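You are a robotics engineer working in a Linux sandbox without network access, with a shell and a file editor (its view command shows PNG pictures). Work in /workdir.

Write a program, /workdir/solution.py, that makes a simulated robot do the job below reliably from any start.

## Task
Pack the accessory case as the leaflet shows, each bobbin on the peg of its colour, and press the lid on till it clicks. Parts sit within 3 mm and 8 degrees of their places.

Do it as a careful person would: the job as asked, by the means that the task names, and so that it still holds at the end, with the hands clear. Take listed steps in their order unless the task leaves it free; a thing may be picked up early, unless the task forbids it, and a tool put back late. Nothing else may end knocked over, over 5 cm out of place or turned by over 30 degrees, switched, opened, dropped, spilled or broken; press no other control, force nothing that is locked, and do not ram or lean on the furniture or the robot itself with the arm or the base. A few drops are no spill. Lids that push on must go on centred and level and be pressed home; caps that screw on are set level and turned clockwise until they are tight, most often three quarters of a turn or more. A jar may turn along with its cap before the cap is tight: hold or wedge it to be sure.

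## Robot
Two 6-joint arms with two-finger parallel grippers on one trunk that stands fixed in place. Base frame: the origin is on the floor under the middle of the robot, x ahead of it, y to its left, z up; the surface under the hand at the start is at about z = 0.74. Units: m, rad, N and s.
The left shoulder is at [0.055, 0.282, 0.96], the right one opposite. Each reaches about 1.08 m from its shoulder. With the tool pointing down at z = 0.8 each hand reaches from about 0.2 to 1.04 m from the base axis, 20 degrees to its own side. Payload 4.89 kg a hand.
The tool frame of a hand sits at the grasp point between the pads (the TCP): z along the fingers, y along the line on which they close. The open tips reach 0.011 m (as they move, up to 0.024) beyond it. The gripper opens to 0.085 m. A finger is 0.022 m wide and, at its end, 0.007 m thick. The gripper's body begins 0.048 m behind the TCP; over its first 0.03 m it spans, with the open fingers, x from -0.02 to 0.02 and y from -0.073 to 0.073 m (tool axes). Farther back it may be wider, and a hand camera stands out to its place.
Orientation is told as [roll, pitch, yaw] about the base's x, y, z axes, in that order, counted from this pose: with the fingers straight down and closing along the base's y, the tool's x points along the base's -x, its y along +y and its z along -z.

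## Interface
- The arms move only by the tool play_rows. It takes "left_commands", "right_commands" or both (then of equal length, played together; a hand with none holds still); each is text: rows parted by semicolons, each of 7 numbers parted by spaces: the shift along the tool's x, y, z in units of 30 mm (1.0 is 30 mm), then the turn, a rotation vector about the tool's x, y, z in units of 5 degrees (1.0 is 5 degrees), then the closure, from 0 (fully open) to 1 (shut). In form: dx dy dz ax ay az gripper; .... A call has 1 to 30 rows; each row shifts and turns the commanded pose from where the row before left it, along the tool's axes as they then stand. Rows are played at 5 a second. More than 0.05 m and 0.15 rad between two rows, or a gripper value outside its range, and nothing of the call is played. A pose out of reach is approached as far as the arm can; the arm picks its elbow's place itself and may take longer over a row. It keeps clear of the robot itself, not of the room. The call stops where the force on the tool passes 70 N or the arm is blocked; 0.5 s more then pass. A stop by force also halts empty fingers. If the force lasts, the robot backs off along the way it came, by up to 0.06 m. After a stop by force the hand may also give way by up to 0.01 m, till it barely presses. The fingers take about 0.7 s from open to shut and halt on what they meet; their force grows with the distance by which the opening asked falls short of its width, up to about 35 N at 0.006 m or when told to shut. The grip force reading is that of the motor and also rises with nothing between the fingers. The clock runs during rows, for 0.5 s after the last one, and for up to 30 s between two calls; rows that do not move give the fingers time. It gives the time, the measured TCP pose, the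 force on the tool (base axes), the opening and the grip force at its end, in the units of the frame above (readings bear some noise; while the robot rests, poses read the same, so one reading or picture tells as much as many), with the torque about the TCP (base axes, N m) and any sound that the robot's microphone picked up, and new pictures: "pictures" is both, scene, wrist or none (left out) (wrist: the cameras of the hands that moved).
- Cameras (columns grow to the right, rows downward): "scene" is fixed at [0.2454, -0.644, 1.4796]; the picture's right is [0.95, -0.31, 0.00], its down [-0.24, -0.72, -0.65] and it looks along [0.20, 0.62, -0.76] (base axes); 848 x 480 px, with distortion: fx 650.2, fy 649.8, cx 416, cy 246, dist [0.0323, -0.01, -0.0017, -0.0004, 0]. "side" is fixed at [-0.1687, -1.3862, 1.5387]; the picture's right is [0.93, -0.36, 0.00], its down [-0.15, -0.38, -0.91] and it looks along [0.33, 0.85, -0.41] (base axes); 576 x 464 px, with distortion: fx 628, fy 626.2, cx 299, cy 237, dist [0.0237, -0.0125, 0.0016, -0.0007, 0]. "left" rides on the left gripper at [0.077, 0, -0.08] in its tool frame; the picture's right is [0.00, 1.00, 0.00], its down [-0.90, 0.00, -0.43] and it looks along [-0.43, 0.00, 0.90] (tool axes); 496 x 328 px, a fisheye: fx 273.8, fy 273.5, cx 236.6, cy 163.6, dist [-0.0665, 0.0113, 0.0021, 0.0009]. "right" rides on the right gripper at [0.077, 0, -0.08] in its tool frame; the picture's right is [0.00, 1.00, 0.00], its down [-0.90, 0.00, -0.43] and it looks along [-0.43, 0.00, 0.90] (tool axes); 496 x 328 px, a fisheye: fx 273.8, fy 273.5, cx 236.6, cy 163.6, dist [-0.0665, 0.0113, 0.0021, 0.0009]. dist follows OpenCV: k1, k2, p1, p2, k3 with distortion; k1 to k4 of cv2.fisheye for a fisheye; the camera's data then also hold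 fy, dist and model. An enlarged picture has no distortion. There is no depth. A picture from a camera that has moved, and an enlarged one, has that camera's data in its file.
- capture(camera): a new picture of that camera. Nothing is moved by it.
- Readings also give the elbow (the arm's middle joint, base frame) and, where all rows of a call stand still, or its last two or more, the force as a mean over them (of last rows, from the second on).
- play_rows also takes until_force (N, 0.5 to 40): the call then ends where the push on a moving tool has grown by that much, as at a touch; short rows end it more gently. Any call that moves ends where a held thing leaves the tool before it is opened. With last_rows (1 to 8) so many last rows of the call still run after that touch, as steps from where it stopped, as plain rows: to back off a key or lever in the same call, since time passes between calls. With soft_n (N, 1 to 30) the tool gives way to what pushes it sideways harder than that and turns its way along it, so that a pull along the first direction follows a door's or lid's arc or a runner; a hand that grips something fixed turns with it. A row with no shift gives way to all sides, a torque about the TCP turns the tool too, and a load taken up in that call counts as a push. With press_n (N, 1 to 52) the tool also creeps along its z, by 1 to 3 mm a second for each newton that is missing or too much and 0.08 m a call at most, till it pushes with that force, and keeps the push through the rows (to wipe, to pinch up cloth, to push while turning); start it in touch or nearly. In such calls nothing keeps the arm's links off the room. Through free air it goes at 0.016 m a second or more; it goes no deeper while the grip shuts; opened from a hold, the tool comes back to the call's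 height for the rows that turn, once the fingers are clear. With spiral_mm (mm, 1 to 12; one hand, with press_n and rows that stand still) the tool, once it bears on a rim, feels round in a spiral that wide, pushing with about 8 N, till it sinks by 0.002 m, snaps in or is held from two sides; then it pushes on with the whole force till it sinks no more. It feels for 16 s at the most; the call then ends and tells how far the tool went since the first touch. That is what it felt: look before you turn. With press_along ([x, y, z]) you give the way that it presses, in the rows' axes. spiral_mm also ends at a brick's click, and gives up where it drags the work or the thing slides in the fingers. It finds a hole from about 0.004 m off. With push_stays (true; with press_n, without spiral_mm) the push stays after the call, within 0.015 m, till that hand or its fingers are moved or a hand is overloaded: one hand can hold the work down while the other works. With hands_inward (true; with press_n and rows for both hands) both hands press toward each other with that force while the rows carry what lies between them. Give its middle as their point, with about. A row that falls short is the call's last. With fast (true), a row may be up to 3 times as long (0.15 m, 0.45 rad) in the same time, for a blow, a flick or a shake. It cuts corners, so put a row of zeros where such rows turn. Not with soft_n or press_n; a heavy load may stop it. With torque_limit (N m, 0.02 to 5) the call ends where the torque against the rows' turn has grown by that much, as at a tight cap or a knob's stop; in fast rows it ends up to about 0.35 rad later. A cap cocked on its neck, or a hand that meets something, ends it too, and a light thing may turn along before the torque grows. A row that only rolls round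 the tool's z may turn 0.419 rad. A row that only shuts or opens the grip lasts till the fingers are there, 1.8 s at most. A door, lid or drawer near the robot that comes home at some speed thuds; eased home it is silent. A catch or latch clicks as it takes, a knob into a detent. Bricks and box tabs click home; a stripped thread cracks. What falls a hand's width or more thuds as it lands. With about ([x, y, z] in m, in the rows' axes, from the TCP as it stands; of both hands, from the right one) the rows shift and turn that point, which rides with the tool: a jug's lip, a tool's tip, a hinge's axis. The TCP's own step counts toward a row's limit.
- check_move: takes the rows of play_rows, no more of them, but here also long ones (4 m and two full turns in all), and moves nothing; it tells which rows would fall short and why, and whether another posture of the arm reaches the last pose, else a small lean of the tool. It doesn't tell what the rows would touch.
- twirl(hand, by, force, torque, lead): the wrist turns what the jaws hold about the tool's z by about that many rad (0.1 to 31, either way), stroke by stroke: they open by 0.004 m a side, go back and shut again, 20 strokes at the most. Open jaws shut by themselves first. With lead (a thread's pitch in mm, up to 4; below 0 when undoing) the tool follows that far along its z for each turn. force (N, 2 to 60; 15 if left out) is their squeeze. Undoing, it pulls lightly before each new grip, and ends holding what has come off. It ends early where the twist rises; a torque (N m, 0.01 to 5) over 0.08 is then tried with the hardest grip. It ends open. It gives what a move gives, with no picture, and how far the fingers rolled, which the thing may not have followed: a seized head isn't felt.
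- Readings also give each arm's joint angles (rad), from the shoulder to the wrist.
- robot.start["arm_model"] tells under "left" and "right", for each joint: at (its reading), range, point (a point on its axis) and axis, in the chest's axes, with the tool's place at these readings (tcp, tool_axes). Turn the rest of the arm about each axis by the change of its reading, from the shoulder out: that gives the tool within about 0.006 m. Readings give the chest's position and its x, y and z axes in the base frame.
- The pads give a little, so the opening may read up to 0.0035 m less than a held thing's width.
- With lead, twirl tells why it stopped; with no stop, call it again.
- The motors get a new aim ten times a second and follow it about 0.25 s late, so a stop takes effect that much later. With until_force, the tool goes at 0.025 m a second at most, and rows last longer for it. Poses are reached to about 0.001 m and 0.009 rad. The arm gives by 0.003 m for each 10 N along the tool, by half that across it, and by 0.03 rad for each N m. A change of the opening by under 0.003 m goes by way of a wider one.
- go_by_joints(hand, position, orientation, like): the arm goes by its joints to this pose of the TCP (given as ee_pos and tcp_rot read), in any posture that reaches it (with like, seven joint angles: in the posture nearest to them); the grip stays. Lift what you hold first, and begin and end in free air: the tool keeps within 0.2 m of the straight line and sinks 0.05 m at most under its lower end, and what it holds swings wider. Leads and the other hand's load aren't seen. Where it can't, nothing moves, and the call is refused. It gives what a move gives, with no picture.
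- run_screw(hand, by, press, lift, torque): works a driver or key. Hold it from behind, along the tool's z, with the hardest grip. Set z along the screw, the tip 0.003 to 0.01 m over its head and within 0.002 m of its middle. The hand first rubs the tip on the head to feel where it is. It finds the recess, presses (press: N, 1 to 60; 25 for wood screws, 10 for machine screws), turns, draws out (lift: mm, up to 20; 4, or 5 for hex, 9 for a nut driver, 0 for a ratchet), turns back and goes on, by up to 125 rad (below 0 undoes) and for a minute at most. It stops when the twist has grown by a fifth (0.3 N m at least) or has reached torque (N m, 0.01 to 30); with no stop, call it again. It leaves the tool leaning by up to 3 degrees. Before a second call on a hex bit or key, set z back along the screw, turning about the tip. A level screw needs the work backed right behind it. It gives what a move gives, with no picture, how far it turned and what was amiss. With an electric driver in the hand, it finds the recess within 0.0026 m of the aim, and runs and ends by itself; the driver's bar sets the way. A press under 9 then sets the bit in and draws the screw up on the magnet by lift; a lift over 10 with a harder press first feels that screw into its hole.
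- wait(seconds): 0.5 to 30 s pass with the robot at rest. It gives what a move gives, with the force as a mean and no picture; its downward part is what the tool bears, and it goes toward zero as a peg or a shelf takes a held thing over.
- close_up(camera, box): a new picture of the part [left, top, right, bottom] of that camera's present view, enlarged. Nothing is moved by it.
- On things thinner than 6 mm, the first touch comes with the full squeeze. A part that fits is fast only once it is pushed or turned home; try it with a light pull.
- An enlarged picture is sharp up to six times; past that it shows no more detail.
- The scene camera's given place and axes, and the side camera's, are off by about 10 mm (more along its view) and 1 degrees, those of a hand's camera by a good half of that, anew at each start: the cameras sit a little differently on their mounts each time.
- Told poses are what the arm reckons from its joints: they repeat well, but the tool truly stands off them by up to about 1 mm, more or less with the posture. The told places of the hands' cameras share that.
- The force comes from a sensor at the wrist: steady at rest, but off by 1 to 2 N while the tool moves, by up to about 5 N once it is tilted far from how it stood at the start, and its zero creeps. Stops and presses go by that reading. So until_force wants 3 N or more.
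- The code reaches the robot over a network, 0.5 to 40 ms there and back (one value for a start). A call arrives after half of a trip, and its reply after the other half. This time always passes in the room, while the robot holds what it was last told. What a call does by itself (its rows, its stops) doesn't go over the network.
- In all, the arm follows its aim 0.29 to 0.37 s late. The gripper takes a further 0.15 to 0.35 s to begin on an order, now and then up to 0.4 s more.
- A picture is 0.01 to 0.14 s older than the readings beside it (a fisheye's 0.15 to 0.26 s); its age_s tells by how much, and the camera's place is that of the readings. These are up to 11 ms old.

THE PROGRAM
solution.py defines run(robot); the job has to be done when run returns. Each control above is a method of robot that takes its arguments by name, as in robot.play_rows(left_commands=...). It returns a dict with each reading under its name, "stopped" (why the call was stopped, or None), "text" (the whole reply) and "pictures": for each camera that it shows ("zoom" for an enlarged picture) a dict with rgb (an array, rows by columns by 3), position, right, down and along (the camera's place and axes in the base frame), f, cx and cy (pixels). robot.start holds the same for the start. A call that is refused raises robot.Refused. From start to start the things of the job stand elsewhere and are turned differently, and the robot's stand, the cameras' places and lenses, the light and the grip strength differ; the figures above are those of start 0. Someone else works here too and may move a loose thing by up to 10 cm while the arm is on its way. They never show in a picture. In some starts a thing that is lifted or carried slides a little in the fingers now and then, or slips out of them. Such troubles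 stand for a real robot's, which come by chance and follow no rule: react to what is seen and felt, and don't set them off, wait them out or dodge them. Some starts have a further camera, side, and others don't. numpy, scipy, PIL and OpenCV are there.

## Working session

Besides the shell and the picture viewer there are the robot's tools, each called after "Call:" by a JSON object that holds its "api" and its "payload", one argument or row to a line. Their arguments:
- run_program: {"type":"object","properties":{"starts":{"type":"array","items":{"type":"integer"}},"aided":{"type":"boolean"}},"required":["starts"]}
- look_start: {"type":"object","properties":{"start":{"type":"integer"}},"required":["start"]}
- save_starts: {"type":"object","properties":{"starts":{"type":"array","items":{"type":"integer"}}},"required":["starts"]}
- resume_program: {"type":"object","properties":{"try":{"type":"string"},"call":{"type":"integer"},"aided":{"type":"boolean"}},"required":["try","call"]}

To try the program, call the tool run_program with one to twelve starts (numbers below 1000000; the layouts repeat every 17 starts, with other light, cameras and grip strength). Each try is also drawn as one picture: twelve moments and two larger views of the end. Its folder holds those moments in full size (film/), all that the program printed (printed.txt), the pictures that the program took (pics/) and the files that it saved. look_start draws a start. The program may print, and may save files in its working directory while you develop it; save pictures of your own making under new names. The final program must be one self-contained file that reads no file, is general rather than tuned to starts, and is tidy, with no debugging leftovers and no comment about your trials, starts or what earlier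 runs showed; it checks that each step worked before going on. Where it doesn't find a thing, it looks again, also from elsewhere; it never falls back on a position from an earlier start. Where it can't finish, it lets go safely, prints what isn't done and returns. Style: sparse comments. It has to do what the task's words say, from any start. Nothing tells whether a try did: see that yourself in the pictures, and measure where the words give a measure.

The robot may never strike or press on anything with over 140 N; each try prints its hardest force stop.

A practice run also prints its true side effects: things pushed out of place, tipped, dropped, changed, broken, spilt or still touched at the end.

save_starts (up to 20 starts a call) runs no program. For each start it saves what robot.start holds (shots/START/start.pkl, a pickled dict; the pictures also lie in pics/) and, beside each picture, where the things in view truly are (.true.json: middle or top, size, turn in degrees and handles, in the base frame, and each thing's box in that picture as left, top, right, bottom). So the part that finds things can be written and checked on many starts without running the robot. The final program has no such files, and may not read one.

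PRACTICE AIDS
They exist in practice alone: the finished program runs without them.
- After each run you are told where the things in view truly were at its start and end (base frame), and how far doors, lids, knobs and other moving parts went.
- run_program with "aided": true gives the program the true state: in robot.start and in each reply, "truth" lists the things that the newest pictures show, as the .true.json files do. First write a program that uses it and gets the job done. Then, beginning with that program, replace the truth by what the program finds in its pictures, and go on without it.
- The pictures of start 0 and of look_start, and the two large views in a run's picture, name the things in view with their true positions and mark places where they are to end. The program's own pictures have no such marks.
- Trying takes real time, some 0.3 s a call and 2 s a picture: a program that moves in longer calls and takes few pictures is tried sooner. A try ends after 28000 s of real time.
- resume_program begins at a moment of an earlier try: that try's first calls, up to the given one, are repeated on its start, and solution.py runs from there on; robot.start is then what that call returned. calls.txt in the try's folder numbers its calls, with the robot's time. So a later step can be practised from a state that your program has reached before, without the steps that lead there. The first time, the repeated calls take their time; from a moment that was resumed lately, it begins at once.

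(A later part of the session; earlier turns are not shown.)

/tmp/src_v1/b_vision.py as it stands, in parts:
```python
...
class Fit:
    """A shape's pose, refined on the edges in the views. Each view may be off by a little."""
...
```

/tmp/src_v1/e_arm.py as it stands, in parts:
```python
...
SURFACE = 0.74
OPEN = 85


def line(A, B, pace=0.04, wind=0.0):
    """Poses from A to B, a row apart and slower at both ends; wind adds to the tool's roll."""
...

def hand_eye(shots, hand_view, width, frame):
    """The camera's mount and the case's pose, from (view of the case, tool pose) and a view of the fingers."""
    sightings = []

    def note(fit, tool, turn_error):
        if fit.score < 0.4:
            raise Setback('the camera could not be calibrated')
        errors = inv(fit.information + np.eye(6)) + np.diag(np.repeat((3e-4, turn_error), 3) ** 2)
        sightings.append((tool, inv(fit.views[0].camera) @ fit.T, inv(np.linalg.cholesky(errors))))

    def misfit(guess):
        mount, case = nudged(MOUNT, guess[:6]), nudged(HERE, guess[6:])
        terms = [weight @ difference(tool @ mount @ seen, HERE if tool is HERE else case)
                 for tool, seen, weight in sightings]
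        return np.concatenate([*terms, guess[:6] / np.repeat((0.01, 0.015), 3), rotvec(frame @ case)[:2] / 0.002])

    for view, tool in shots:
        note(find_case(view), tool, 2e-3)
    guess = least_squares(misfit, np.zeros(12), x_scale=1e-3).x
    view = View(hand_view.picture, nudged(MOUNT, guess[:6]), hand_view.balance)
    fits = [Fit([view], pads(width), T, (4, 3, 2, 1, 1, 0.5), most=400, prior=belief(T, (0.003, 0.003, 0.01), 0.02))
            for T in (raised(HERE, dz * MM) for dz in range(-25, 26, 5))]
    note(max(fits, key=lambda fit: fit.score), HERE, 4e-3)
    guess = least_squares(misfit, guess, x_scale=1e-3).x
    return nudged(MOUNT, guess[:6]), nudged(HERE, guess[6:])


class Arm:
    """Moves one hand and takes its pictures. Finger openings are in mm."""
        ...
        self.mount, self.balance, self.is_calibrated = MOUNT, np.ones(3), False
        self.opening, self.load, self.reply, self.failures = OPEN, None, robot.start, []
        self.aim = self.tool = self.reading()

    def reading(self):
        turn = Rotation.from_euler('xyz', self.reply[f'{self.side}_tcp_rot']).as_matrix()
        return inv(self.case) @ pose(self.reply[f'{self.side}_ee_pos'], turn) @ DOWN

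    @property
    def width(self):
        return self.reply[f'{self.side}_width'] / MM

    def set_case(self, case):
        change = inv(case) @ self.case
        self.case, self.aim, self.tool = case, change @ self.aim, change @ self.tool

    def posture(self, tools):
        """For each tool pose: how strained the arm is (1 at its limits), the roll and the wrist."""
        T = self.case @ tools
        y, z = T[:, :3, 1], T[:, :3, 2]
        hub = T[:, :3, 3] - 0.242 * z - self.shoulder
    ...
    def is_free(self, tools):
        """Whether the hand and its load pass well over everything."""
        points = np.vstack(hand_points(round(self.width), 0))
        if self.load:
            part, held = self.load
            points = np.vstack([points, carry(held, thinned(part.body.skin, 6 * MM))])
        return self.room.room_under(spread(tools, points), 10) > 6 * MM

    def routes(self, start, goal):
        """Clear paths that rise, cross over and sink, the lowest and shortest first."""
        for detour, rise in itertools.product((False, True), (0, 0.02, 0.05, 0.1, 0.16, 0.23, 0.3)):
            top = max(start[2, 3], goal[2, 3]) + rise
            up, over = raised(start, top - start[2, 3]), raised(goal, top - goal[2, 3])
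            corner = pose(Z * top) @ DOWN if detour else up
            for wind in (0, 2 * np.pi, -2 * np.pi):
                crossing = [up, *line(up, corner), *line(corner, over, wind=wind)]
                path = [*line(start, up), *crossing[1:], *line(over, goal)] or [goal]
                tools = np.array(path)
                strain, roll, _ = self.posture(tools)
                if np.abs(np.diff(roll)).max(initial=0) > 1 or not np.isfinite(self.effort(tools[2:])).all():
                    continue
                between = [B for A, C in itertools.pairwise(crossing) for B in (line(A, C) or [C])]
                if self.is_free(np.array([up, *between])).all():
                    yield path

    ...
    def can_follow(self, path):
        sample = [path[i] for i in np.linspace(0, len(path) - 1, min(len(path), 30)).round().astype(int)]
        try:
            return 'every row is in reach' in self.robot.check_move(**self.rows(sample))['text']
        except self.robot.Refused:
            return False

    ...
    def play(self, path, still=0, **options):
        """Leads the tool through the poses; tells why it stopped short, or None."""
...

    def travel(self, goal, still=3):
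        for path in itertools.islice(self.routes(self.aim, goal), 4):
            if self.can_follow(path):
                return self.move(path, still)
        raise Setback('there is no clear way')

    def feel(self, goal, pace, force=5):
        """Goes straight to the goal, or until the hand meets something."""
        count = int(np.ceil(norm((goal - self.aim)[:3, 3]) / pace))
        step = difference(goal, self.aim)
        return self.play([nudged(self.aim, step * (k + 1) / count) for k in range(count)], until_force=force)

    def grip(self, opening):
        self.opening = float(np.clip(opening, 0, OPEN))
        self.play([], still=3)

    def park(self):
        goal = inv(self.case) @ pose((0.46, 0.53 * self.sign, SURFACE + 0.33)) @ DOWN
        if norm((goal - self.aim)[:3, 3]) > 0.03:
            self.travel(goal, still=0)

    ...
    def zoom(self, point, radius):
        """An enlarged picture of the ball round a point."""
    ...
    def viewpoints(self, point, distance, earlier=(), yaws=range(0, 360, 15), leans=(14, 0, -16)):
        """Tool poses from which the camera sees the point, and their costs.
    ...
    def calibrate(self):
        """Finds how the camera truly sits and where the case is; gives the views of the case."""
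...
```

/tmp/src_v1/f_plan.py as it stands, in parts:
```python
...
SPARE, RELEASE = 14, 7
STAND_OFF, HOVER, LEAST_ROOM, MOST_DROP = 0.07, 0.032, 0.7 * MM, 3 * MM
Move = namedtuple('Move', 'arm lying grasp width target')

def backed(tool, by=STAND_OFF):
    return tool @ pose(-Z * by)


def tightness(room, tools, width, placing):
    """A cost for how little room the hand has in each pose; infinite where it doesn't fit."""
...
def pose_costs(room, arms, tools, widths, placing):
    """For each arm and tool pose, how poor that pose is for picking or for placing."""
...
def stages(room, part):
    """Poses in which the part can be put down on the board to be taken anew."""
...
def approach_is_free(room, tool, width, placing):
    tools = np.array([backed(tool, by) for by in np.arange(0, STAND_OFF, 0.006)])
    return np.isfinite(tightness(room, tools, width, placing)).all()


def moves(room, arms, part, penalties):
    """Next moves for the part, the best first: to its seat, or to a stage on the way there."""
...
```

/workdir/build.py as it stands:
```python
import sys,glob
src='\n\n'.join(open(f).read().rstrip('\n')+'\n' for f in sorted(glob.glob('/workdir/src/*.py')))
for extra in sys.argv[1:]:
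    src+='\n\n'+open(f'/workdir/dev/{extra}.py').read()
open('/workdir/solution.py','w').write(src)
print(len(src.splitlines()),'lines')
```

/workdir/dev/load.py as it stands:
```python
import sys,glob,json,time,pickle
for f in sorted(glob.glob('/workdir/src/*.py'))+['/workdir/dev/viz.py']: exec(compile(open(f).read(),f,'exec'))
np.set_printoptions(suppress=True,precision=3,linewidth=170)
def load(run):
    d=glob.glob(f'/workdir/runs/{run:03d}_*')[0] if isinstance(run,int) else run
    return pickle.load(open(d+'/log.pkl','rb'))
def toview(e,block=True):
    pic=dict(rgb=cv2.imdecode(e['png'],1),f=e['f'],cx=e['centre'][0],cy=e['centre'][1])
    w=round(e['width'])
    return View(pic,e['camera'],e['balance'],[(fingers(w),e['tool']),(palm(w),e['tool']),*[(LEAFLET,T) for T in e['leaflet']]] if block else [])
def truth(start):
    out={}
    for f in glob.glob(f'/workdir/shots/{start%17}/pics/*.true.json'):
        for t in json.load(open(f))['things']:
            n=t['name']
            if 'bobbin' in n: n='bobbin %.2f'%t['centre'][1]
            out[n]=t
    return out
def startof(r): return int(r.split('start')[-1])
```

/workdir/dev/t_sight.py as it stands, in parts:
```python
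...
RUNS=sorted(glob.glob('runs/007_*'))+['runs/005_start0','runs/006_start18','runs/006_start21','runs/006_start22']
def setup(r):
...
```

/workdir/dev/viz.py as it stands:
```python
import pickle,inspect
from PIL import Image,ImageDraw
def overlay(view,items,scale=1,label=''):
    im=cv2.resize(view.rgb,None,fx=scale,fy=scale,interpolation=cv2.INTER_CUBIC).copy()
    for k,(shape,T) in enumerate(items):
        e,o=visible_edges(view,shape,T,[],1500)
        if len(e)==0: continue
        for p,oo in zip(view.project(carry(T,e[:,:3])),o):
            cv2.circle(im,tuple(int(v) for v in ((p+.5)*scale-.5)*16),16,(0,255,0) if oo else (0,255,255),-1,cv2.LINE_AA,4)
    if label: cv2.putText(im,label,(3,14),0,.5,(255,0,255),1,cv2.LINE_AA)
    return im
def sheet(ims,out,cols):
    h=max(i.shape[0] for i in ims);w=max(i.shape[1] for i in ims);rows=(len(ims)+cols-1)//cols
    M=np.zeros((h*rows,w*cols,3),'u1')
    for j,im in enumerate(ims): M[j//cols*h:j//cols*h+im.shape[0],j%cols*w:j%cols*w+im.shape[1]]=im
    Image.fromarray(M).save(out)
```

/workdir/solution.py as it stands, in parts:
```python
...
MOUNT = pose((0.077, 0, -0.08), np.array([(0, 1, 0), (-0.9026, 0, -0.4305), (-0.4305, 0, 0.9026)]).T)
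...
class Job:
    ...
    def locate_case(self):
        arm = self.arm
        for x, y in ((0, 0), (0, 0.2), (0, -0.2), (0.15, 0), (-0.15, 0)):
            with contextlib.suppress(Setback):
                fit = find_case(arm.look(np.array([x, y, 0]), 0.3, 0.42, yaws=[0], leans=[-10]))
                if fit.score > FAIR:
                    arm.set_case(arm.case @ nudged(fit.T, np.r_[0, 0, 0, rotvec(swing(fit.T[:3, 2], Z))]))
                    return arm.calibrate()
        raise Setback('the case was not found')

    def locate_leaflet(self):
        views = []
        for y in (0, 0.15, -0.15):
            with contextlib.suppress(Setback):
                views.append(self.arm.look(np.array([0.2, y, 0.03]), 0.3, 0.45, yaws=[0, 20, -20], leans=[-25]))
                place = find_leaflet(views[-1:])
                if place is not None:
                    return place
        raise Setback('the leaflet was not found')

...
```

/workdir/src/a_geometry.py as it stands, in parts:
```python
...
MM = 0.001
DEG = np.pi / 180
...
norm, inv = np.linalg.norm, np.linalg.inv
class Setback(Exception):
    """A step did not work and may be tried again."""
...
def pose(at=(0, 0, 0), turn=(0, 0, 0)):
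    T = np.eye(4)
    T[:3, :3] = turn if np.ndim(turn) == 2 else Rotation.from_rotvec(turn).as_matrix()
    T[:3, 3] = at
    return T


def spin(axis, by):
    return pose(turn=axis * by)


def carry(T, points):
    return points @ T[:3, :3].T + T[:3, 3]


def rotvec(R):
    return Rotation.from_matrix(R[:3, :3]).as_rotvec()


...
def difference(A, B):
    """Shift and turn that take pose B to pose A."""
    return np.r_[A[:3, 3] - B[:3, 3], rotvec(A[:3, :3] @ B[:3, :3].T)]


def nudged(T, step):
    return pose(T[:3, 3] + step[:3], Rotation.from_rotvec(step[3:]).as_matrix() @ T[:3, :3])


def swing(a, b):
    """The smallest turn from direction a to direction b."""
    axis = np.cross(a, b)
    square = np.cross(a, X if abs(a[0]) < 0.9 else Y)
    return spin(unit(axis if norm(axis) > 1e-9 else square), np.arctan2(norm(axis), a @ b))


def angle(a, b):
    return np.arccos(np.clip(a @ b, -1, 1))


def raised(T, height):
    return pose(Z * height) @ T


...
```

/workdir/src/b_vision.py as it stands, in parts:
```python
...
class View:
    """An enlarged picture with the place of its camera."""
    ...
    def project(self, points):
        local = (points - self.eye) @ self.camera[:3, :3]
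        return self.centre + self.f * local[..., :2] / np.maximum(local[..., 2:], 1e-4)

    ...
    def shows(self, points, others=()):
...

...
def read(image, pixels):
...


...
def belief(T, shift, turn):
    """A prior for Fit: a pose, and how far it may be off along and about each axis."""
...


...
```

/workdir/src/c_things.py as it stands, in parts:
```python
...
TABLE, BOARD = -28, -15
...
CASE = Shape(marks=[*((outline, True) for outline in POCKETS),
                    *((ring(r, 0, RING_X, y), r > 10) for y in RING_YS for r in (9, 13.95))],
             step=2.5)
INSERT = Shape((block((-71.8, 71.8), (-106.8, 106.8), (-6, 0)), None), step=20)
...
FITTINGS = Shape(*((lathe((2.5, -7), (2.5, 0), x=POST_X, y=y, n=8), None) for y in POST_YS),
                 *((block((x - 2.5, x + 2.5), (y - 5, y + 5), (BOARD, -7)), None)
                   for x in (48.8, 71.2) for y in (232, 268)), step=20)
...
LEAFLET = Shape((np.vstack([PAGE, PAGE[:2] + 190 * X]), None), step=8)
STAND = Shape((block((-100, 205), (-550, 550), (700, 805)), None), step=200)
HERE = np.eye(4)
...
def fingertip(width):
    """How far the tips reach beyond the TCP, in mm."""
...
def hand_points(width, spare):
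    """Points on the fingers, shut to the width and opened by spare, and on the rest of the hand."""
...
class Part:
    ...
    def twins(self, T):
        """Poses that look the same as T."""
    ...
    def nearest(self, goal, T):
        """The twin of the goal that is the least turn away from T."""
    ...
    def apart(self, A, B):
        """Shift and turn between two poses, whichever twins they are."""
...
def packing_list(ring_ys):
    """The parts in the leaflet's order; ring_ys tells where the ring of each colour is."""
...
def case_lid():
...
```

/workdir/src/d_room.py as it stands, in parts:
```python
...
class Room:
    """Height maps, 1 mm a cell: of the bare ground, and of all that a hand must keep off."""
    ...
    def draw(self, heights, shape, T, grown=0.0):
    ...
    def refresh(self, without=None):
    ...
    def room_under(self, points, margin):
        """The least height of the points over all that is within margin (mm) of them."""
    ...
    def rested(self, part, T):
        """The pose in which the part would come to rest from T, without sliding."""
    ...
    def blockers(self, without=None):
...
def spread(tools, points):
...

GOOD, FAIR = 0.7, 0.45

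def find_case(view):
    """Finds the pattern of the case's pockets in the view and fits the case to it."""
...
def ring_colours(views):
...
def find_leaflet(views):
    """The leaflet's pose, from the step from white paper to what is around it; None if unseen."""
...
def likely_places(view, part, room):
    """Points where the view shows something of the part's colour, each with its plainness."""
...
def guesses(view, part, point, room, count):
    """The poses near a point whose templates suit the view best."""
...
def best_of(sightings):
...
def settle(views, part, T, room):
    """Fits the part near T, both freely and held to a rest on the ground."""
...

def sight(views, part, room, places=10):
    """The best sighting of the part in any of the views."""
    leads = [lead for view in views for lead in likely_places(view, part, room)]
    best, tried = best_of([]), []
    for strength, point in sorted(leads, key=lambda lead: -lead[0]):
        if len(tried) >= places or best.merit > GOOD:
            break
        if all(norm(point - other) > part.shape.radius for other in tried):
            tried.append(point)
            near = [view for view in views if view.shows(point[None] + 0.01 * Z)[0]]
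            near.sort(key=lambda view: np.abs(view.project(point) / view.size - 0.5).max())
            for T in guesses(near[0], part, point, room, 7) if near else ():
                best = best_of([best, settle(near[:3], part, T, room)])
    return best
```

```bash
cd /workdir && python - <<'E'
p='src/d_room.py';s=open(p).read()
a=s.index('def sight(')
s=s[:a]+'''def sight(views, part, room, places=10):
    """The best sighting of the part in any of the views, first tried where it is thought to be."""
    leads = sorted((lead for view in views for lead in likely_places(view, part, room)), key=lambda lead: -lead[0])
    points, best, tried = [point for _, point in leads], best_of([]), []
    if part.at is not None:
        points, best = [part.at[:3, 3], *points], settle(views[::-1], part, part.at, room)
    for point in points:
        if all(norm(point - other) > part.shape.radius for other in tried):
            tried.append(point)
            near = [view for view in views if view.shows(point[None] + 0.01 * Z)[0]]
            near.sort(key=lambda view: np.abs(view.project(point) / view.size - 0.5).max())
            for T in guesses(near[0], part, point, room, 7) if near else ():
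                best = best_of([best, settle(near[:3], part, T, room)])
        if len(tried) >= places or best.merit > GOOD:
            break
    return best


def sight_held(view, part, held):
    """Fits a part between the pads, where it may have slid or swung. The view is in tool axes."""
    def fit(T, shift, turn, reaches):
        return Fit([view], part.shape, T, reaches, most=300,
                   prior=belief(T, (shift, 0.4 * MM, shift), (0.04, turn, 0.04)))

    firm = fit(held, 0.7 * MM, 0.04, (2, 1.5, 1, 1, 0.5, 0.5))
    loose = fit(held, 5 * MM, 0.3, (4, 3, 2, 1.5, 1, 1, 0.5, 0.5))
    if max(firm.score, loose.score) < GOOD:
        pinch = pose((0, 0, 0.018))
        starts = [pose((x * MM, 0, z * MM)) @ pinch @ spin(Y, turn * DEG) @ inv(pinch) @ held
                  for x, z, turn in itertools.product((-6, 0, 6), (-3, 3, 9), (-45, -20, 0, 20, 45))]
        loose = max(loose, *(fit(T, 5 * MM, 0.3, (4, 3, 2, 1, 1, 0.5)) for T in starts), key=lambda f: f.score)
    shift, turn = part.apart(loose.T, firm.T)
    slid = (shift > 1.8 * MM or turn > 4 * DEG) and loose.score > firm.score + 0.03
    return loose if slid else firm


def sight_case(view, others):
    """Where the case appears to be in a close view."""
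    fit = Fit([view], CASE, HERE, (2.5, 2, 1, 1, 0.5, 0.5), others, belief(HERE, 1.5 * MM, 0.003), 900)
    return fit.T if fit.score > 0.35 else HERE
'''
open(p,'w').write(s)

p='src/e_arm.py';s=open(p).read()
s=s.replace('''    def set_case(self, case):''','''    @property
    def is_holding(self):
        return self.load is not None and self.width > self.opening + 3

    def set_case(self, case):''')
s=s.replace("""        return self.room.room_under(spread(tools, points), 10) > 6 * MM""","""        return self.room.room_under(spread(tools, points), 15) > 12 * MM""")
s=s.replace("(0, 0.02, 0.05, 0.1, 0.16, 0.23, 0.3)):","(0, 0.015, 0.03, 0.05, 0.08, 0.12, 0.17, 0.23, 0.3)):")
s=s.replace('''    def park(self):''','''    def press(self, force, rows, **options):
        down = self.aim[:3, :3].T @ -Z
        return self.play([], still=rows, press_n=force, press_along=down.tolist(), **options)

    def let_go(self, opening):
        self.load = None
        self.grip(opening)
        self.move(line(self.aim, backed(self.aim), 0.02))

    def park(self):''')
s=s.replace('''def hand_eye(''','''def backed(tool, by=STAND_OFF):
    return tool @ pose(-Z * by)


def hand_eye(''')
s=s.replace("OPEN = 85\n","OPEN, STAND_OFF = 85, 0.07\n")
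open(p,'w').write(s)

p='src/f_plan.py';s=open(p).read()
s=s.replace('''def backed(tool, by=STAND_OFF):
    return tool @ pose(-Z * by)


''','')
s=s.replace("STAND_OFF, HOVER, LEAST_ROOM, MOST_DROP = 0.07, 0.032, 0.7 * MM, 3 * MM","HOVER, LEAST_ROOM, MOST_DROP = 0.032, 0.7 * MM, 3 * MM")
s+='''

def placings(room, arm, target, width):
    """Tool poses that bring the arm's load to the target, the best first."""
    part, held = arm.load
    tools = part.twins(target) @ inv(held)
    costs = pose_costs(room, [arm], tools, np.full(len(tools), width), True)[0]
    costs += [0.05 * norm(difference(tool, arm.aim)[3:]) for tool in tools]
    return [tools[k] for k in np.argsort(costs)
            if np.isfinite(costs[k]) and approach_is_free(room, tools[k], width, True)]
'''
open(p,'w').write(s)
E
cat > src/g_job.py <<'E'
# ---------------------------------------------------------------- the job

TILES = [(-150, -110), (70, -110), (70, 100), (70, 310), (-150, 310), (-150, 100), (-70, -290)]
OUTER_TILES = [(-150, -450), (70, -450), (150, -250), (150, 0), (150, 250), (70, 500), (-150, 500)]
SLANTED = (-16, -24)
ATTEMPTS = 10


class Failure(Exception):
    """The job cannot go on."""


class Job:
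    def __init__(self, robot):
        self.room = Room()
        self.arms = [Arm(robot, side, self.room) for side in ('left', 'right')]
        self.arm, self.parts, self.lid = self.arms[0], [], case_lid()
        self.packed, self.origin = set(), None

    def use(self, arm):
        if arm is not self.arm:
            self.arm.park()
            self.arm = arm
        if not arm.is_calibrated:
            arm.calibrate()
        return arm

    def look(self, point, radius, distance, **choice):
        self.room.refresh()
        arm = min(self.arms, key=lambda arm: arm.viewpoints(point, distance, **choice)[1].min()
                  + 1.5 * (arm is not self.arm))
        view = self.use(arm).look(point, radius, distance, **choice)
        view.blockers = [*view.blockers, *self.room.leaflet]
        return view

    def look_at_tile(self, tile, **choice):
        return self.look(np.array([*tile, BOARD]) * MM, 0.15, 0.33, **choice)

    def locate_case(self):
        arm = self.arm
        for x, y in ((0, 0), (0, 0.2), (0, -0.2), (0.15, 0), (-0.15, 0)):
            with contextlib.suppress(Setback):
                fit = find_case(arm.look(np.array([x, y, 0]), 0.3, 0.42, yaws=[0], leans=[-10]))
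                if fit.score > FAIR:
                    arm.set_case(arm.case @ nudged(fit.T, np.r_[0, 0, 0, rotvec(swing(fit.T[:3, 2], Z))]))
                    return arm.calibrate()
        raise Failure('the case was not found')

    def locate_leaflet(self):
        for y in (0, 0.15, -0.15):
            with contextlib.suppress(Setback):
                view = self.arm.look(np.array([0.2, y, 0.03]), 0.3, 0.45, yaws=[0, 20, -20], leans=[-25])
                place = find_leaflet([view])
                if place is not None:
                    return place
        raise Failure('the leaflet was not found')

    def survey(self):
        room, (first, second) = self.room, self.arms
        second.park()
        self.parts = packing_list(ring_colours(self.locate_case()))
        second.set_case(first.case)
        room.leaflet = [(LEAFLET, self.locate_leaflet())]
        room.draw(room.fixed, *room.leaflet[0], 5 * MM)
        room.draw(room.fixed, STAND, inv(first.case))
        room.things = [self.lid, *self.parts]
        views, doubtful = [self.look_at_tile(tile) for tile in TILES], []
        for part in sorted(room.things, key=lambda part: (part.colour == 'white', -part.body.radius)):
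            found = sight(views, part, room)
            part.at = found.T if found.merit > FAINT else None
            if found.merit < 0.58:
                doubtful.append(part)
        for part in doubtful:
            self.locate(part)

    def examine(self, part):
        """Measures the part from close by and from several sides; tells whether it is there."""
        views, part.is_sharp = [], False
        for count in range(1, 4):
            views.append(self.look(part.at[:3, 3], part.shape.radius + 0.025, 0.2, earlier=views, leans=SLANTED))
            found = sight(views, part, self.room, places=2)
            if found.merit > FAINT:
                if norm((found.T - part.at)[:3, 3]) > 0.025:
                    views = views[-1:]
                part.at = found.T
            if len(views) > 1 and not FAINT < found.merit < 0.6:
                break
        part.is_sharp = len(views) > 1 and found.merit > FAIR
        return part.is_sharp

    def locate(self, part):
        """Finds the part where it was, or else round there, or else anywhere on the table."""
        if part.at is not None and self.examine(part):
            return
        near = [] if part.at is None else [tuple(part.at[:2, 3] / MM)]
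        tiles = near + sorted(TILES, key=lambda tile: sum(norm(np.subtract(tile, n)) for n in near)) + OUTER_TILES
        for choice, tile in itertools.product(({}, dict(leans=SLANTED, yaws=(75, -75, 120, -120))), tiles):
            part.at = None
            with contextlib.suppress(Setback):
                found = sight([self.look_at_tile(tile, **choice)], part, self.room)
                part.at = found.T
                if found.merit > FAINT and self.examine(part):
                    return
        part.at = None
        raise Failure(f'the {part.name} was not found')

    def approach(self, part):
        """Brings a hand in front of the best grasp that it can get to."""
        self.room.refresh(without=part)
        options = moves(self.room, self.arms, part, [1.0 * (arm is not self.arm) for arm in self.arms])
        for move in itertools.islice(options, 12):
            arm, tool = self.use(move.arm), move.lying @ move.grasp
            self.room.refresh()
            try:
                arm.opening = min(move.width + SPARE, OPEN)
                arm.travel(backed(tool), then=line(backed(tool), tool))
                return move
            except Setback:
                arm.failures.append((tool, np.inf))
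            finally:
                self.room.refresh(without=part)
        raise Setback(f'the {part.name} is out of reach')

    def pick(self, part):
        move = self.approach(part)
        arm, others = move.arm, self.room.blockers(part) + [(INSERT, HERE), (FITTINGS, HERE)]
        view = arm.zoom(part.at[:3, 3], part.shape.radius + 0.015)
        fit = Fit([view], part.shape, move.lying, (2.5, 2, 1, 1, 0.5), others,
                  belief(move.lying, (2 * MM, 2 * MM, 0.5 * MM), (0.01, 0.01, 0.03)))
        if fit.score < FAINT or norm((fit.T - move.lying)[:3, 3]) > 3 * MM:
            raise Setback(f'the {part.name} has moved')
        lying = part.nearest(fit.T, move.lying)
        tool = lying @ move.grasp
        arm.failures.append((tool, 0.5))
        arm.move(line(arm.aim, backed(tool)), still=0)
        why = arm.feel(backed(tool, 0.016), 5 * MM) or arm.feel(tool, 2 * MM)
        if why and norm((arm.tool - tool)[:3, 3]) > 2 * MM:
            raise Setback('the fingers met something')
        arm.grip(move.width - 9)
        arm.load, self.origin = (part, inv(arm.aim) @ lying), lying
        if not -4.5 < arm.width - move.width < 2.5:
            arm.load = None
            raise Setback(f'the {part.name} is not in the fingers as meant')
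        return move

    def align(self, target, tool):
        """Looks at the load and the case; gives the tool pose that brings the load to the target."""
        arm = self.arm
        part, held = arm.load
        view = arm.zoom((arm.tool @ held)[:3, 3], part.shape.radius + 0.012)
        hand = [(shape, HERE) for shape, _ in view.blockers]
        fit = sight_held(View(view.picture, arm.mount, arm.balance, hand), part, held)
        if not arm.is_holding or fit.score < FAINT:
            raise Setback(f'the {part.name} is not seen in the fingers')
        arm.load = part, fit.T
        if target is part.seat:
            view = arm.zoom(np.r_[target[:2, 3], 0], 0.08)
            target = sight_case(view, [*self.room.blockers(part), (part.shape, arm.tool @ fit.T)]) @ target
        return part.nearest(target, tool @ fit.T) @ inv(fit.T)

    def hover(self, target, width):
        """Carries the load to just over the target; gives the tool pose that sets it down."""
        arm, part = self.arm, self.arm.load[0]
        for _ in range(3):
            for tool in placings(self.room, arm, target, width)[:6]:
                if arm.route(raised(tool, HOVER), then=[tool]):
                    break
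            else:
                raise Setback(f'the {part.name} cannot be set down as it is held')
            arm.travel(raised(tool, HOVER))
            planned, tool = tool, self.align(target, tool)
            if norm(difference(tool, planned)[3:]) < 6 * DEG and norm((tool - planned)[:3, 3]) < 5 * MM:
                break
        for _ in range(3):
            low = raised(tool, part.entry + 4 * MM)
            arm.move(line(arm.aim, raised(tool, (arm.aim - tool)[2, 3])) + line(
                raised(tool, (arm.aim - tool)[2, 3]), low, 0.012))
            planned, tool = tool, self.align(target, tool)
            if norm(difference(tool, planned)[3:]) < 2 * DEG and norm((tool - planned)[:3, 3]) < 1.5 * MM:
                break
        arm.move(line(arm.aim, raised(tool, part.entry + 3 * MM)), still=0)
        return tool

    def place(self, target, width):
        arm, part = self.arm, self.arm.load[0]
        tool = self.hover(target, width)
        room = self.room.room_under(carry(tool, hand_points(width, RELEASE)[0]), 1)
        depth = np.clip(room - LEAST_ROOM, -MOST_DROP, 1.5 * MM)
        why = arm.feel(raised(tool, -depth), 1.2 * MM, 4)
        if why and arm.is_holding and (arm.tool - tool)[2, 3] > 2.5 * MM and target is part.seat:
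            arm.press(8, 3, spiral_mm=3)
            if (arm.tool - tool)[2, 3] > 2.5 * MM:
                arm.failures.append((tool, 0.3))
                raise Setback(f'the {part.name} does not go in')
        if part is self.lid and target is part.seat:
            self.press_lid()
        part.at = arm.tool @ arm.load[1]
        arm.let_go(width + RELEASE)

    def press_lid(self):
        for force in (20, 35, 50):
            self.arm.press(force, 10)
            if 'click' in self.arm.reply['text']:
                return

    def is_seated(self, part, views):
        others = self.room.blockers(part) + [(INSERT, HERE)]
        views = [View(view.picture, inv(sight_case(view, self.room.blockers())) @ view.camera, view.balance,
                      view.blockers) for view in views]
        seat = part.nearest(part.seat, part.at)
        fit = Fit(views, part.shape, seat, (3, 2, 1.5, 1, 1, 0.5), others, belief(seat, 2 * MM, 0.06))
        shift, turn = part.apart(fit.T, seat)
        return fit.score > FAIR and shift < 2 * MM and turn < 5 * DEG

    def recover(self):
        """Frees the hand after a setback, setting down what it still holds."""
        arm = self.arm
        arm.grip(arm.opening)
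        if arm.is_holding:
            part, width = arm.load[0], round(arm.opening + 9)
            for target in [self.origin, *stages(self.room, part)]:
                with contextlib.suppress(Setback):
                    if arm.is_holding:
                        arm.move(line(arm.aim, raised(arm.aim, 0.015)), still=0)
                        return self.place(target, width)
        if arm.load:
            part, held = arm.load
            if arm.is_holding:
                arm.feel(raised(arm.aim, -0.3), 3 * MM)
            part.at = self.room.rested(part, arm.tool @ held)
        arm.let_go(max(arm.width, arm.opening + 9) + RELEASE)

    def pack(self, part):
        for _ in range(ATTEMPTS):
            try:
                self.locate(part)
                shift, turn = part.apart(part.at, part.seat)
                if shift < 2.2 * MM and turn < 6 * DEG:
                    return
                move = self.pick(part)
                self.place(move.target, move.width)
                if move.target is part.seat and self.is_seated(part, [self.arm.zoom(part.at[:3, 3], 0.06)]):
                    part.at = part.nearest(part.seat, part.at)
                    return
            except Setback:
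                with contextlib.suppress(Setback):
                    self.recover()
        raise Failure(f'the {part.name} could not be put in its place')

    def do(self):
        self.survey()
        for part in [*self.parts, self.lid]:
            self.pack(part)
            self.packed.add(part)


def run(robot):
    job = Job(robot)
    try:
        job.do()
    except (Failure, Setback) as reason:
        left = [part.name for part in [*job.parts, job.lid] if part not in job.packed]
        print(f'Not done: {", ".join(left)} ({reason})')
    with contextlib.suppress(Setback):
        job.room.refresh()
        job.arm.park()
E
python - <<'E'
p='/workdir/src/e_arm.py';s=open(p).read()
s=s.replace('''    def travel(self, goal, still=3):
        for path in itertools.islice(self.routes(self.aim, goal), 4):
            if self.can_follow(path):
                return self.move(path, still)
        raise Setback('there is no clear way')
''','''    def route(self, goal, then=()):
        """A path to the goal from whose end the arm can go on through the further poses, or None."""
        paths = itertools.islice(self.routes(self.aim, goal), 4)
        return next((path for path in paths if self.can_follow([*path, *then])), None)

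    def travel(self, goal, then=(), still=3):
        path = self.route(goal, then)
        if not path:
            raise Setback('there is no clear way')
        self.move(path, still)
''')
open(p,'w').write(s)
p='/workdir/src/d_room.py';s=open(p).read()
s=s.replace("GOOD, FAIR = 0.7, 0.45","GOOD, FAIR, FAINT = 0.7, 0.45, 0.3")
open(p,'w').write(s)
E
cat > dev/t_plan.py <<'E'
__name__='x'
exec(open('/workdir/dev/t_sight.py').read())
class R: pass
def one(r):
    room,views,T=setup(r);D=load(r);case=D['arms']['left'][0]
    rob=R();rob.start=pickle.load(open(f'shots/{startof(r)%17}/start.pkl','rb'))
    arms=[Arm(rob,s,room) for s in('left','right')]
    for a in arms: a.set_case(case)
    room.draw(room.fixed,*room.leaflet[0],5*MM);room.draw(room.fixed,STAND,inv(case))
    f=f'/tmp/found_{startof(r)}.pkl'
    try: F=pickle.load(open(f,'rb'))
    except Exception:
        F={}
        for p in sorted(room.things,key=lambda part:(part.colour=='white',-part.body.radius)): F[p.name]=p.at=sight(views,p,room).T
        pickle.dump(F,open(f,'wb'))
    for p in room.things: p.at=F[p.name]
    out=r+' case %s'%(case[:3,3]*1e3).round()
    for p in room.things[1:]+room.things[:1]:
        t=time.time();room.refresh(without=p)
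        m=next(moves(room,arms,p,[0,1]),None)
        if m is None: out+='\n  %s NONE'%p.name
        else:
            tool=m.lying@m.grasp;m.arm.load=(p,inv(m.grasp));pl=placings(room,m.arm,m.target,m.width);m.arm.load=None
            tl=lambda A:angle(A[:3,2],-Z)/DEG
            rm=lambda A,sp:room.room_under(carry(A,hand_points(m.width,sp)[0]),1)*1e3
            out+='\n  %-17s %s w%d tilt %.0f room %.1f tipdepth %.1f %s | %s %.1fs'%(p.name,m.arm.side,m.width,tl(tool),rm(tool,SPARE),fingertip(m.width)-inv(m.grasp)[2,3]*1e3,'seat' if m.target is p.seat else 'STAGE',' tilt %.0f room %.1f n%d'%(tl(pl[0]),rm(pl[0],RELEASE),len(pl)) if pl else 'NOPLACE',time.time()-t)
        p.at=p.seat;p.is_sharp=True
    return out
import multiprocessing as mp
cv2.setNumThreads(1)
for txt in mp.Pool(2).imap(one,[r for r in RUNS if '005' not in r and(len(sys.argv)<2 or str(startof(r)) in sys.argv[1:])]): print(txt)
E
time OMP_NUM_THREADS=1 python dev/t_plan.py 17 27
```

```text
Still running in the background as job /tmp/bash_jobs.1000/201806f969a0 (pid 3251).
```

```bash
cd /workdir && cat /tmp/bash_jobs.1000/201806f969a0/stdout /tmp/bash_jobs.1000/201806f969a0/stderr; ps aux | grep t_plan | head; kill -- -$(cat /tmp/bash_jobs.1000/201806f969a0/pid); cat > /tmp/g.py <<'E'
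exec(open('/workdir/dev/load.py').read())
for p in [case_lid(),*packing_list(dict(yellow=12,blue=48,red=84))]:
    t=time.time();g=p.grasps;t1=time.time();n=len(p.templates)
    print(p.name,len(g[0]),'%.1fs'%(t1-t),'templates',n,'%.1fs'%(time.time()-t1),len(p.hull),[len(x) for x in hand_points(int(g[1][0]),14)])
E
OMP_NUM_THREADS=1 timeout 300 python /tmp/g.py
```

```text
agent     3280  0.0  0.0   4320  2596 ?        S    13:58   0:00 grep t_plan
case lid 90 0.3s templates 1872 0.1s 2578 [431, 286]
oil dropper 1152 0.2s templates 459 0.0s 1740 [462, 283]
spool stopper 690 0.2s templates 216 0.0s 798 [431, 286]
tape measure 1152 0.1s templates 288 0.0s 1169 [463, 284]
yellow bobbin 576 0.1s templates 80 0.0s 482 [462, 283]
blue bobbin 576 0.1s templates 80 0.0s 482 [462, 283]
red bobbin 576 0.1s templates 80 0.0s 482 [462, 283]
needle tube 576 0.1s templates 205 0.0s 1177 [435, 286]
cleaning brush 2304 0.5s templates 2491 0.1s 1049 [450, 285]
buttonhole slide 1728 0.3s templates 2352 0.1s 1072 [448, 282]
copper thimble 574 0.1s templates 162 0.0s 589 [431, 283]
```

```bash
cd /workdir && sed -i "s/^class R: pass/__name__='__main__'\nclass R: pass/" dev/t_plan.py && time OMP_NUM_THREADS=1 timeout 400 python dev/t_plan.py 17 27
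```

```text
runs/007_start17 case [470.   4. 769.]
  oil dropper       left w20 tilt 60 room 8.7 tipdepth 9.0 seat |  tilt 30 room 0.4 n1 0.7s
  spool stopper     left w14 tilt 0 room 5.4 tipdepth 3.0 seat |  tilt 0 room 5.5 n23 0.7s
  tape measure      left w44 tilt 30 room 6.0 tipdepth 1.9 seat |  tilt 30 room 0.6 n19 0.7s
  yellow bobbin     left w20 tilt 0 room 9.8 tipdepth 4.0 seat |  tilt 0 room 1.9 n23 0.8s
  blue bobbin       left w20 tilt 1 room 9.2 tipdepth 4.0 seat |  tilt 0 room 1.9 n19 0.7s
  red bobbin        left w20 tilt 3 room 9.3 tipdepth 4.0 seat |  tilt 0 room 1.9 n19 0.7s
  needle tube       left w16 tilt 0 room 8.5 tipdepth 3.0 seat |  tilt 0 room -1.0 n2 0.3s
  cleaning brush    left w76 tilt 33 room 2.6 tipdepth 3.0 STAGE |  tilt 45 room 3.6 n1 2.4s
  buttonhole slide  left w19 tilt 1 room 7.3 tipdepth 0.0 seat |  tilt 0 room 2.3 n2 0.6s
  copper thimble    left w17 tilt 0 room 3.6 tipdepth 6.0 seat |  tilt 0 room 3.7 n23 0.4s
  case lid          left w14 tilt 0 room 34.8 tipdepth 5.5 seat |  tilt 0 room 18.9 n2 0.2s
runs/007_start27 case [519. 106. 768.]
  oil dropper       left w20 tilt 60 room 8.6 tipdepth 9.0 seat |  tilt 30 room 0.4 n1 0.7s
  spool stopper     left w14 tilt 32 room 5.9 tipdepth 1.6 seat |  tilt 15 room 5.3 n22 0.6s
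  tape measure      left w44 tilt 19 room 7.3 tipdepth 0.1 seat |  tilt 15 room 0.8 n23 0.7s
  yellow bobbin     left w20 tilt 0 room 9.7 tipdepth 4.0 seat |  tilt 0 room 1.9 n22 0.7s
  blue bobbin       left w20 tilt 0 room 9.7 tipdepth 4.0 seat |  tilt 0 room 1.9 n20 0.7s
  red bobbin        left w20 tilt 1 room 9.2 tipdepth 4.0 seat |  tilt 0 room 1.9 n20 0.7s
  needle tube       left w16 tilt 0 room 8.7 tipdepth 3.0 seat |  tilt 0 room -1.0 n2 0.2s
  cleaning brush    left w12 tilt 1 room 5.6 tipdepth 1.0 seat |  tilt 0 room 0.5 n1 0.8s
  buttonhole slide  left w19 tilt 15 room 6.6 tipdepth 0.2 seat |  tilt 15 room 0.6 n2 0.5s
  copper thimble    left w17 tilt 0 room 3.7 tipdepth 6.0 seat |  tilt 0 room 3.7 n23 0.4s
  case lid          left w14 tilt 8 room 36.5 tipdepth 5.5 seat |  tilt 0 room 18.9 n2 0.2s
real	0m28.965s
user	0m48.795s
sys	0m0.671s
```

```bash
cd /workdir && time OMP_NUM_THREADS=1 timeout 550 python dev/t_plan.py > /tmp/plan.txt; grep -E 'runs|STAGE|NONE|NOPLACE|right|brush|dropper' /tmp/plan.txt | cut -c1-105
```

```text
runs/007_start17 case [470.   4. 769.]
  oil dropper       left w20 tilt 60 room 8.7 tipdepth 9.0 seat |  tilt 30 room 0.4 n1 0.8s
  cleaning brush    left w76 tilt 33 room 2.6 tipdepth 3.0 STAGE |  tilt 45 room 3.6 n1 2.2s
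runs/007_start19 case [621.  56. 766.]
  oil dropper       left w20 tilt 60 room 9.2 tipdepth 9.0 seat |  tilt 30 room 0.4 n1 0.8s
  cleaning brush    left w12 tilt 4 room 5.3 tipdepth 1.0 seat |  tilt 0 room 0.5 n1 0.7s
  buttonhole slide NONE
  copper thimble    left w17 tilt 8 room 3.2 tipdepth 3.0 STAGE |  tilt 7 room 3.9 n1 1.6s
runs/007_start20 case [471.   5. 768.]
  oil dropper       left w20 tilt 60 room 18.3 tipdepth 4.5 seat |  tilt 30 room 0.4 n1 0.7s
  cleaning brush    left w12 tilt 3 room 3.3 tipdepth -0.5 seat |  tilt 0 room 2.0 n1 0.5s
  buttonhole slide  right w19 tilt 1 room 7.0 tipdepth 0.0 seat |  tilt 0 room 2.3 n2 0.3s
runs/007_start23 case [669.  55. 768.]
  oil dropper       left w20 tilt 60 room 10.0 tipdepth 9.0 seat |  tilt 30 room 0.4 n1 0.7s
  cleaning brush    left w12 tilt 0 room 4.3 tipdepth -0.5 seat |  tilt 0 room 2.0 n1 0.5s
runs/007_start24 case [521. -94. 768.]
  oil dropper       left w20 tilt 60 room 9.4 tipdepth 9.0 seat |  tilt 30 room 0.4 n1 0.7s
  cleaning brush    left w12 tilt 1 room 3.3 tipdepth 1.0 seat |  tilt 0 room 0.5 n1 0.5s
runs/007_start25 case [522.   5. 768.]
  oil dropper       left w20 tilt 60 room 8.7 tipdepth 9.0 seat |  tilt 30 room 0.4 n1 0.6s
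  cleaning brush    left w12 tilt 1 room 5.8 tipdepth 1.0 seat |  tilt 0 room 0.5 n1 0.5s
runs/007_start26 case [569. 105. 767.]
  oil dropper       left w20 tilt 60 room 8.7 tipdepth 9.0 seat |  tilt 30 room 0.4 n1 0.6s
  tape measure      right w44 tilt 25 room 7.6 tipdepth 1.5 seat |  tilt 0 room 1.0 n22 0.5s
  cleaning brush    left w12 tilt 2 room 5.8 tipdepth 1.0 seat |  tilt 0 room 0.5 n1 0.5s
runs/007_start27 case [519. 106. 768.]
  oil dropper       left w20 tilt 60 room 8.6 tipdepth 9.0 seat |  tilt 30 room 0.4 n1 0.5s
  cleaning brush    left w12 tilt 1 room 5.6 tipdepth 1.0 seat |  tilt 0 room 0.5 n1 0.5s
runs/007_start28 case [520.   5. 768.]
  oil dropper       left w20 tilt 53 room 18.5 tipdepth 4.5 seat |  tilt 30 room 0.4 n1 0.7s
  cleaning brush    left w12 tilt 1 room 5.8 tipdepth 1.0 seat |  tilt 0 room 0.5 n1 0.6s
runs/007_start29 case [470.   3. 767.]
  oil dropper       left w20 tilt 60 room 18.2 tipdepth 4.5 seat |  tilt 30 room 0.4 n1 0.8s
  cleaning brush    left w12 tilt 15 room 5.6 tipdepth 5.5 seat |  tilt 30 room 0.1 n1 0.5s
runs/007_start32 case [670.   4. 768.]
  oil dropper       right w20 tilt 60 room 8.8 tipdepth 9.0 seat |  tilt 30 room 0.4 n1 0.8s
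  cleaning brush NONE
runs/007_start33 case [620. -95. 769.]
  oil dropper       right w20 tilt 60 room 5.1 tipdepth 4.5 seat |  tilt 30 room 0.4 n1 0.7s
  cleaning brush    left w12 tilt 3 room 5.4 tipdepth 1.0 seat |  tilt 0 room 0.5 n1 0.6s
  copper thimble    left w17 tilt 6 room 2.9 tipdepth 4.5 STAGE |  tilt 8 room 3.0 n1 1.5s
runs/006_start18 case [570.  56. 768.]
  oil dropper       left w20 tilt 60 room 8.9 tipdepth 9.0 seat |  tilt 30 room 0.4 n1 0.7s
  cleaning brush    left w12 tilt 0 room 6.1 tipdepth 1.0 seat |  tilt 0 room 0.5 n1 0.5s
runs/006_start21 case [519. -94. 768.]
  oil dropper       left w20 tilt 60 room 9.6 tipdepth 9.0 seat |  tilt 30 room 0.4 n1 0.8s
  cleaning brush    left w12 tilt 0 room 6.2 tipdepth 1.0 seat |  tilt 0 room 0.5 n1 0.6s
runs/006_start22 case [671. -45. 769.]
  oil dropper       right w20 tilt 45 room 7.4 tipdepth 5.1 seat |  tilt 45 room 0.1 n1 0.8s
  cleaning brush    left w12 tilt 1 room 5.7 tipdepth 1.0 seat |  tilt 0 room 0.5 n1 0.6s
real	2m58.970s
user	5m41.924s
sys	0m2.111s
```

```bash
cd /workdir && cat > dev/log.py <<'E'
# ---- development logging
import pickle, time, traceback, sys
LOG, TRACE, JOB, DEPTH, BRIEF = [], [], [], [0], []
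np.set_printoptions(suppress=True, precision=1, linewidth=200)
_picture = Arm.picture


def say(*a):
    t = max(arm.reply['t'] for arm in JOB[0].arms) if JOB else 0
    TRACE.append('%6.1f %s%s' % (t, '  ' * DEPTH[0], ' '.join(str(x) for x in a)))


def pp(T):
    return 'None' if T is None else '%s z%s' % (T[:3, 3] * 1e3, (T[:3, 2] * 100).round().astype(int))


def dd(A, B):
    d = difference(A, B)
    return '%smm %sdeg' % (d[:3] * 1e3, d[3:] / DEG)


def _logged_picture(self, box):
    view = _picture(self, box)
    f, names = sys._getframe(1), []
    while f and len(names) < 14:
        names.append(f.f_code.co_name)
        f = f.f_back
    LOG.append(dict(side=self.side, by=[n for n in names if n != 'wrapped'], png=cv2.imencode('.png', view.rgb)[1], f=view.f, centre=view.centre,
                    camera=view.camera, tool=self.tool, width=self.width, case=self.case, mount=self.mount,
                    balance=self.balance, t=self.reply['t'], leaflet=[T for _, T in self.room.leaflet],
                    things={p.name: p.at for p in self.room.things}, part=getattr(JOB[0], 'current', None), fits=[],
                    load=self.load and (self.load[0].name, self.load[1])))
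    say('pic', len(LOG) - 1, self.side)
    return view


Arm.picture = _logged_picture


def wrap(owner, name, before=None, after=None):
    inner = owner[name] if isinstance(owner, dict) else getattr(owner, name)

    def wrapped(*a, **k):
        if before:
            say(name, before(*a, **k))
            DEPTH[0] += 1
        try:
            r = inner(*a, **k)
        except Exception as e:
            if not getattr(e, 'told', 0):
                e.told = 1
                say('!!', name, repr(e))
                if name not in ('travel',):
                    BRIEF.append('%s:%s' % (getattr(JOB[0], 'current', '')[-8:], str(e)[-40:]))
            raise
        finally:
            DEPTH[0] -= bool(before)
        if after:
            text = after(r, *a, **k)
            if text:
                say('->', name, text)
        return r
    if isinstance(owner, dict):
        owner[name] = wrapped
    else:
        setattr(owner, name, wrapped)


def mark(name, T):
    if T is not None and LOG:
        LOG[-1]['fits'].append((name, T))
    return ''


def _pack(job, part):
    job.current = part.name
    return part.name


def _play(r, arm, path, still=0, **o):
    if r or o:
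        return '%s | %s | at %s F%s w%.1f | %s' % (o, r, arm.tool[:3, 3] * 1e3, np.array(arm.reply[arm.side + '_ft_force']), arm.width,
                                                 [l for l in arm.reply['text'].splitlines() if not l.startswith(('left_', 'right_', 't:', 'chest'))] if r or 'press_n' in o else '')


G = globals()
wrap(Job, '__init__', after=lambda r, job, robot: JOB.append(job))
wrap(Job, 'pack', _pack)
wrap(Job, 'locate', lambda job, part: part.name)
wrap(Job, 'recover', lambda job: '')
wrap(Job, 'pick', lambda job, part: pp(part.at))
wrap(Job, 'approach', after=lambda m, job, part: '%s w%d %s tool %s' % (m.arm.side, m.width, 'seat' if m.target is part.seat else 'STAGE ' + pp(m.target), pp(m.lying @ m.grasp)))
wrap(Job, 'place', lambda job, target, width: pp(target))
wrap(Job, 'align', after=lambda r, job, target, tool: dd(r, tool) + ' goal ' + pp(r))
wrap(Job, 'is_seated', after=lambda r, *a: str(r))
wrap(Arm, 'calibrate', lambda arm: arm.side, lambda r, arm: 'case %s mount %s' % (pp(arm.case), dd(arm.mount, MOUNT)))
wrap(Arm, 'travel')
wrap(Arm, 'play', after=_play)
wrap(Arm, 'grip', after=lambda r, arm, o: 'asked %.1f width %.1f force %.1f' % (o, arm.width, arm.reply[arm.side + '_grip_force']))
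wrap(G, 'sight', after=lambda r, views, part, room, **k: '%s n%d merit %.2f %s' % (part.name, len(views), r.merit, pp(r.T)) + mark(part.name, r.T))
wrap(G, 'sight_held', after=lambda r, view, part, held: 'score %.2f %s' % (r.score, dd(r.T, held)) + mark(part.name, JOB[0].arm.tool @ r.T))
wrap(G, 'sight_case', after=lambda r, view, others: dd(r, HERE) + (' UNSEEN' if r is HERE else '') + mark('case', r))
_fit = Fit.__init__


def _logged_fit(self, views, shape, T, *a, **k):
    _fit(self, views, shape, T, *a, **k)
    who = sys._getframe(1).f_code.co_name
    if who in ('pick', 'is_seated'):
        say(who, 'fit score %.2f' % self.score, dd(self.T, T), mark(JOB[0].current, self.T))


Fit.__init__ = _logged_fit
_run = run


def run(robot):
    t0 = time.process_time()
    try:
        _run(robot)
    except Exception:
        say(traceback.format_exc())
        print(traceback.format_exc()[-500:])
    job = JOB[0]
    print('t %.0f cpu %.0f' % (max(a.reply['t'] for a in job.arms), time.process_time() - t0), '; '.join(BRIEF)[:400])
    open('trace.txt', 'w').write('\n'.join(TRACE) + '\n')
    pickle.dump(dict(log=LOG, arms={a.side: (a.case, a.mount, a.balance) for a in job.arms},
                     leaflet=[T for _, T in job.room.leaflet], seats={p.name: p.seat for p in job.parts},
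                     things={p.name: p.at for p in job.room.things}), open('log.pkl', 'wb'))
E
python build.py log && python -c "exec(open('/workdir/solution.py').read())"
```

```text
1662 lines
```

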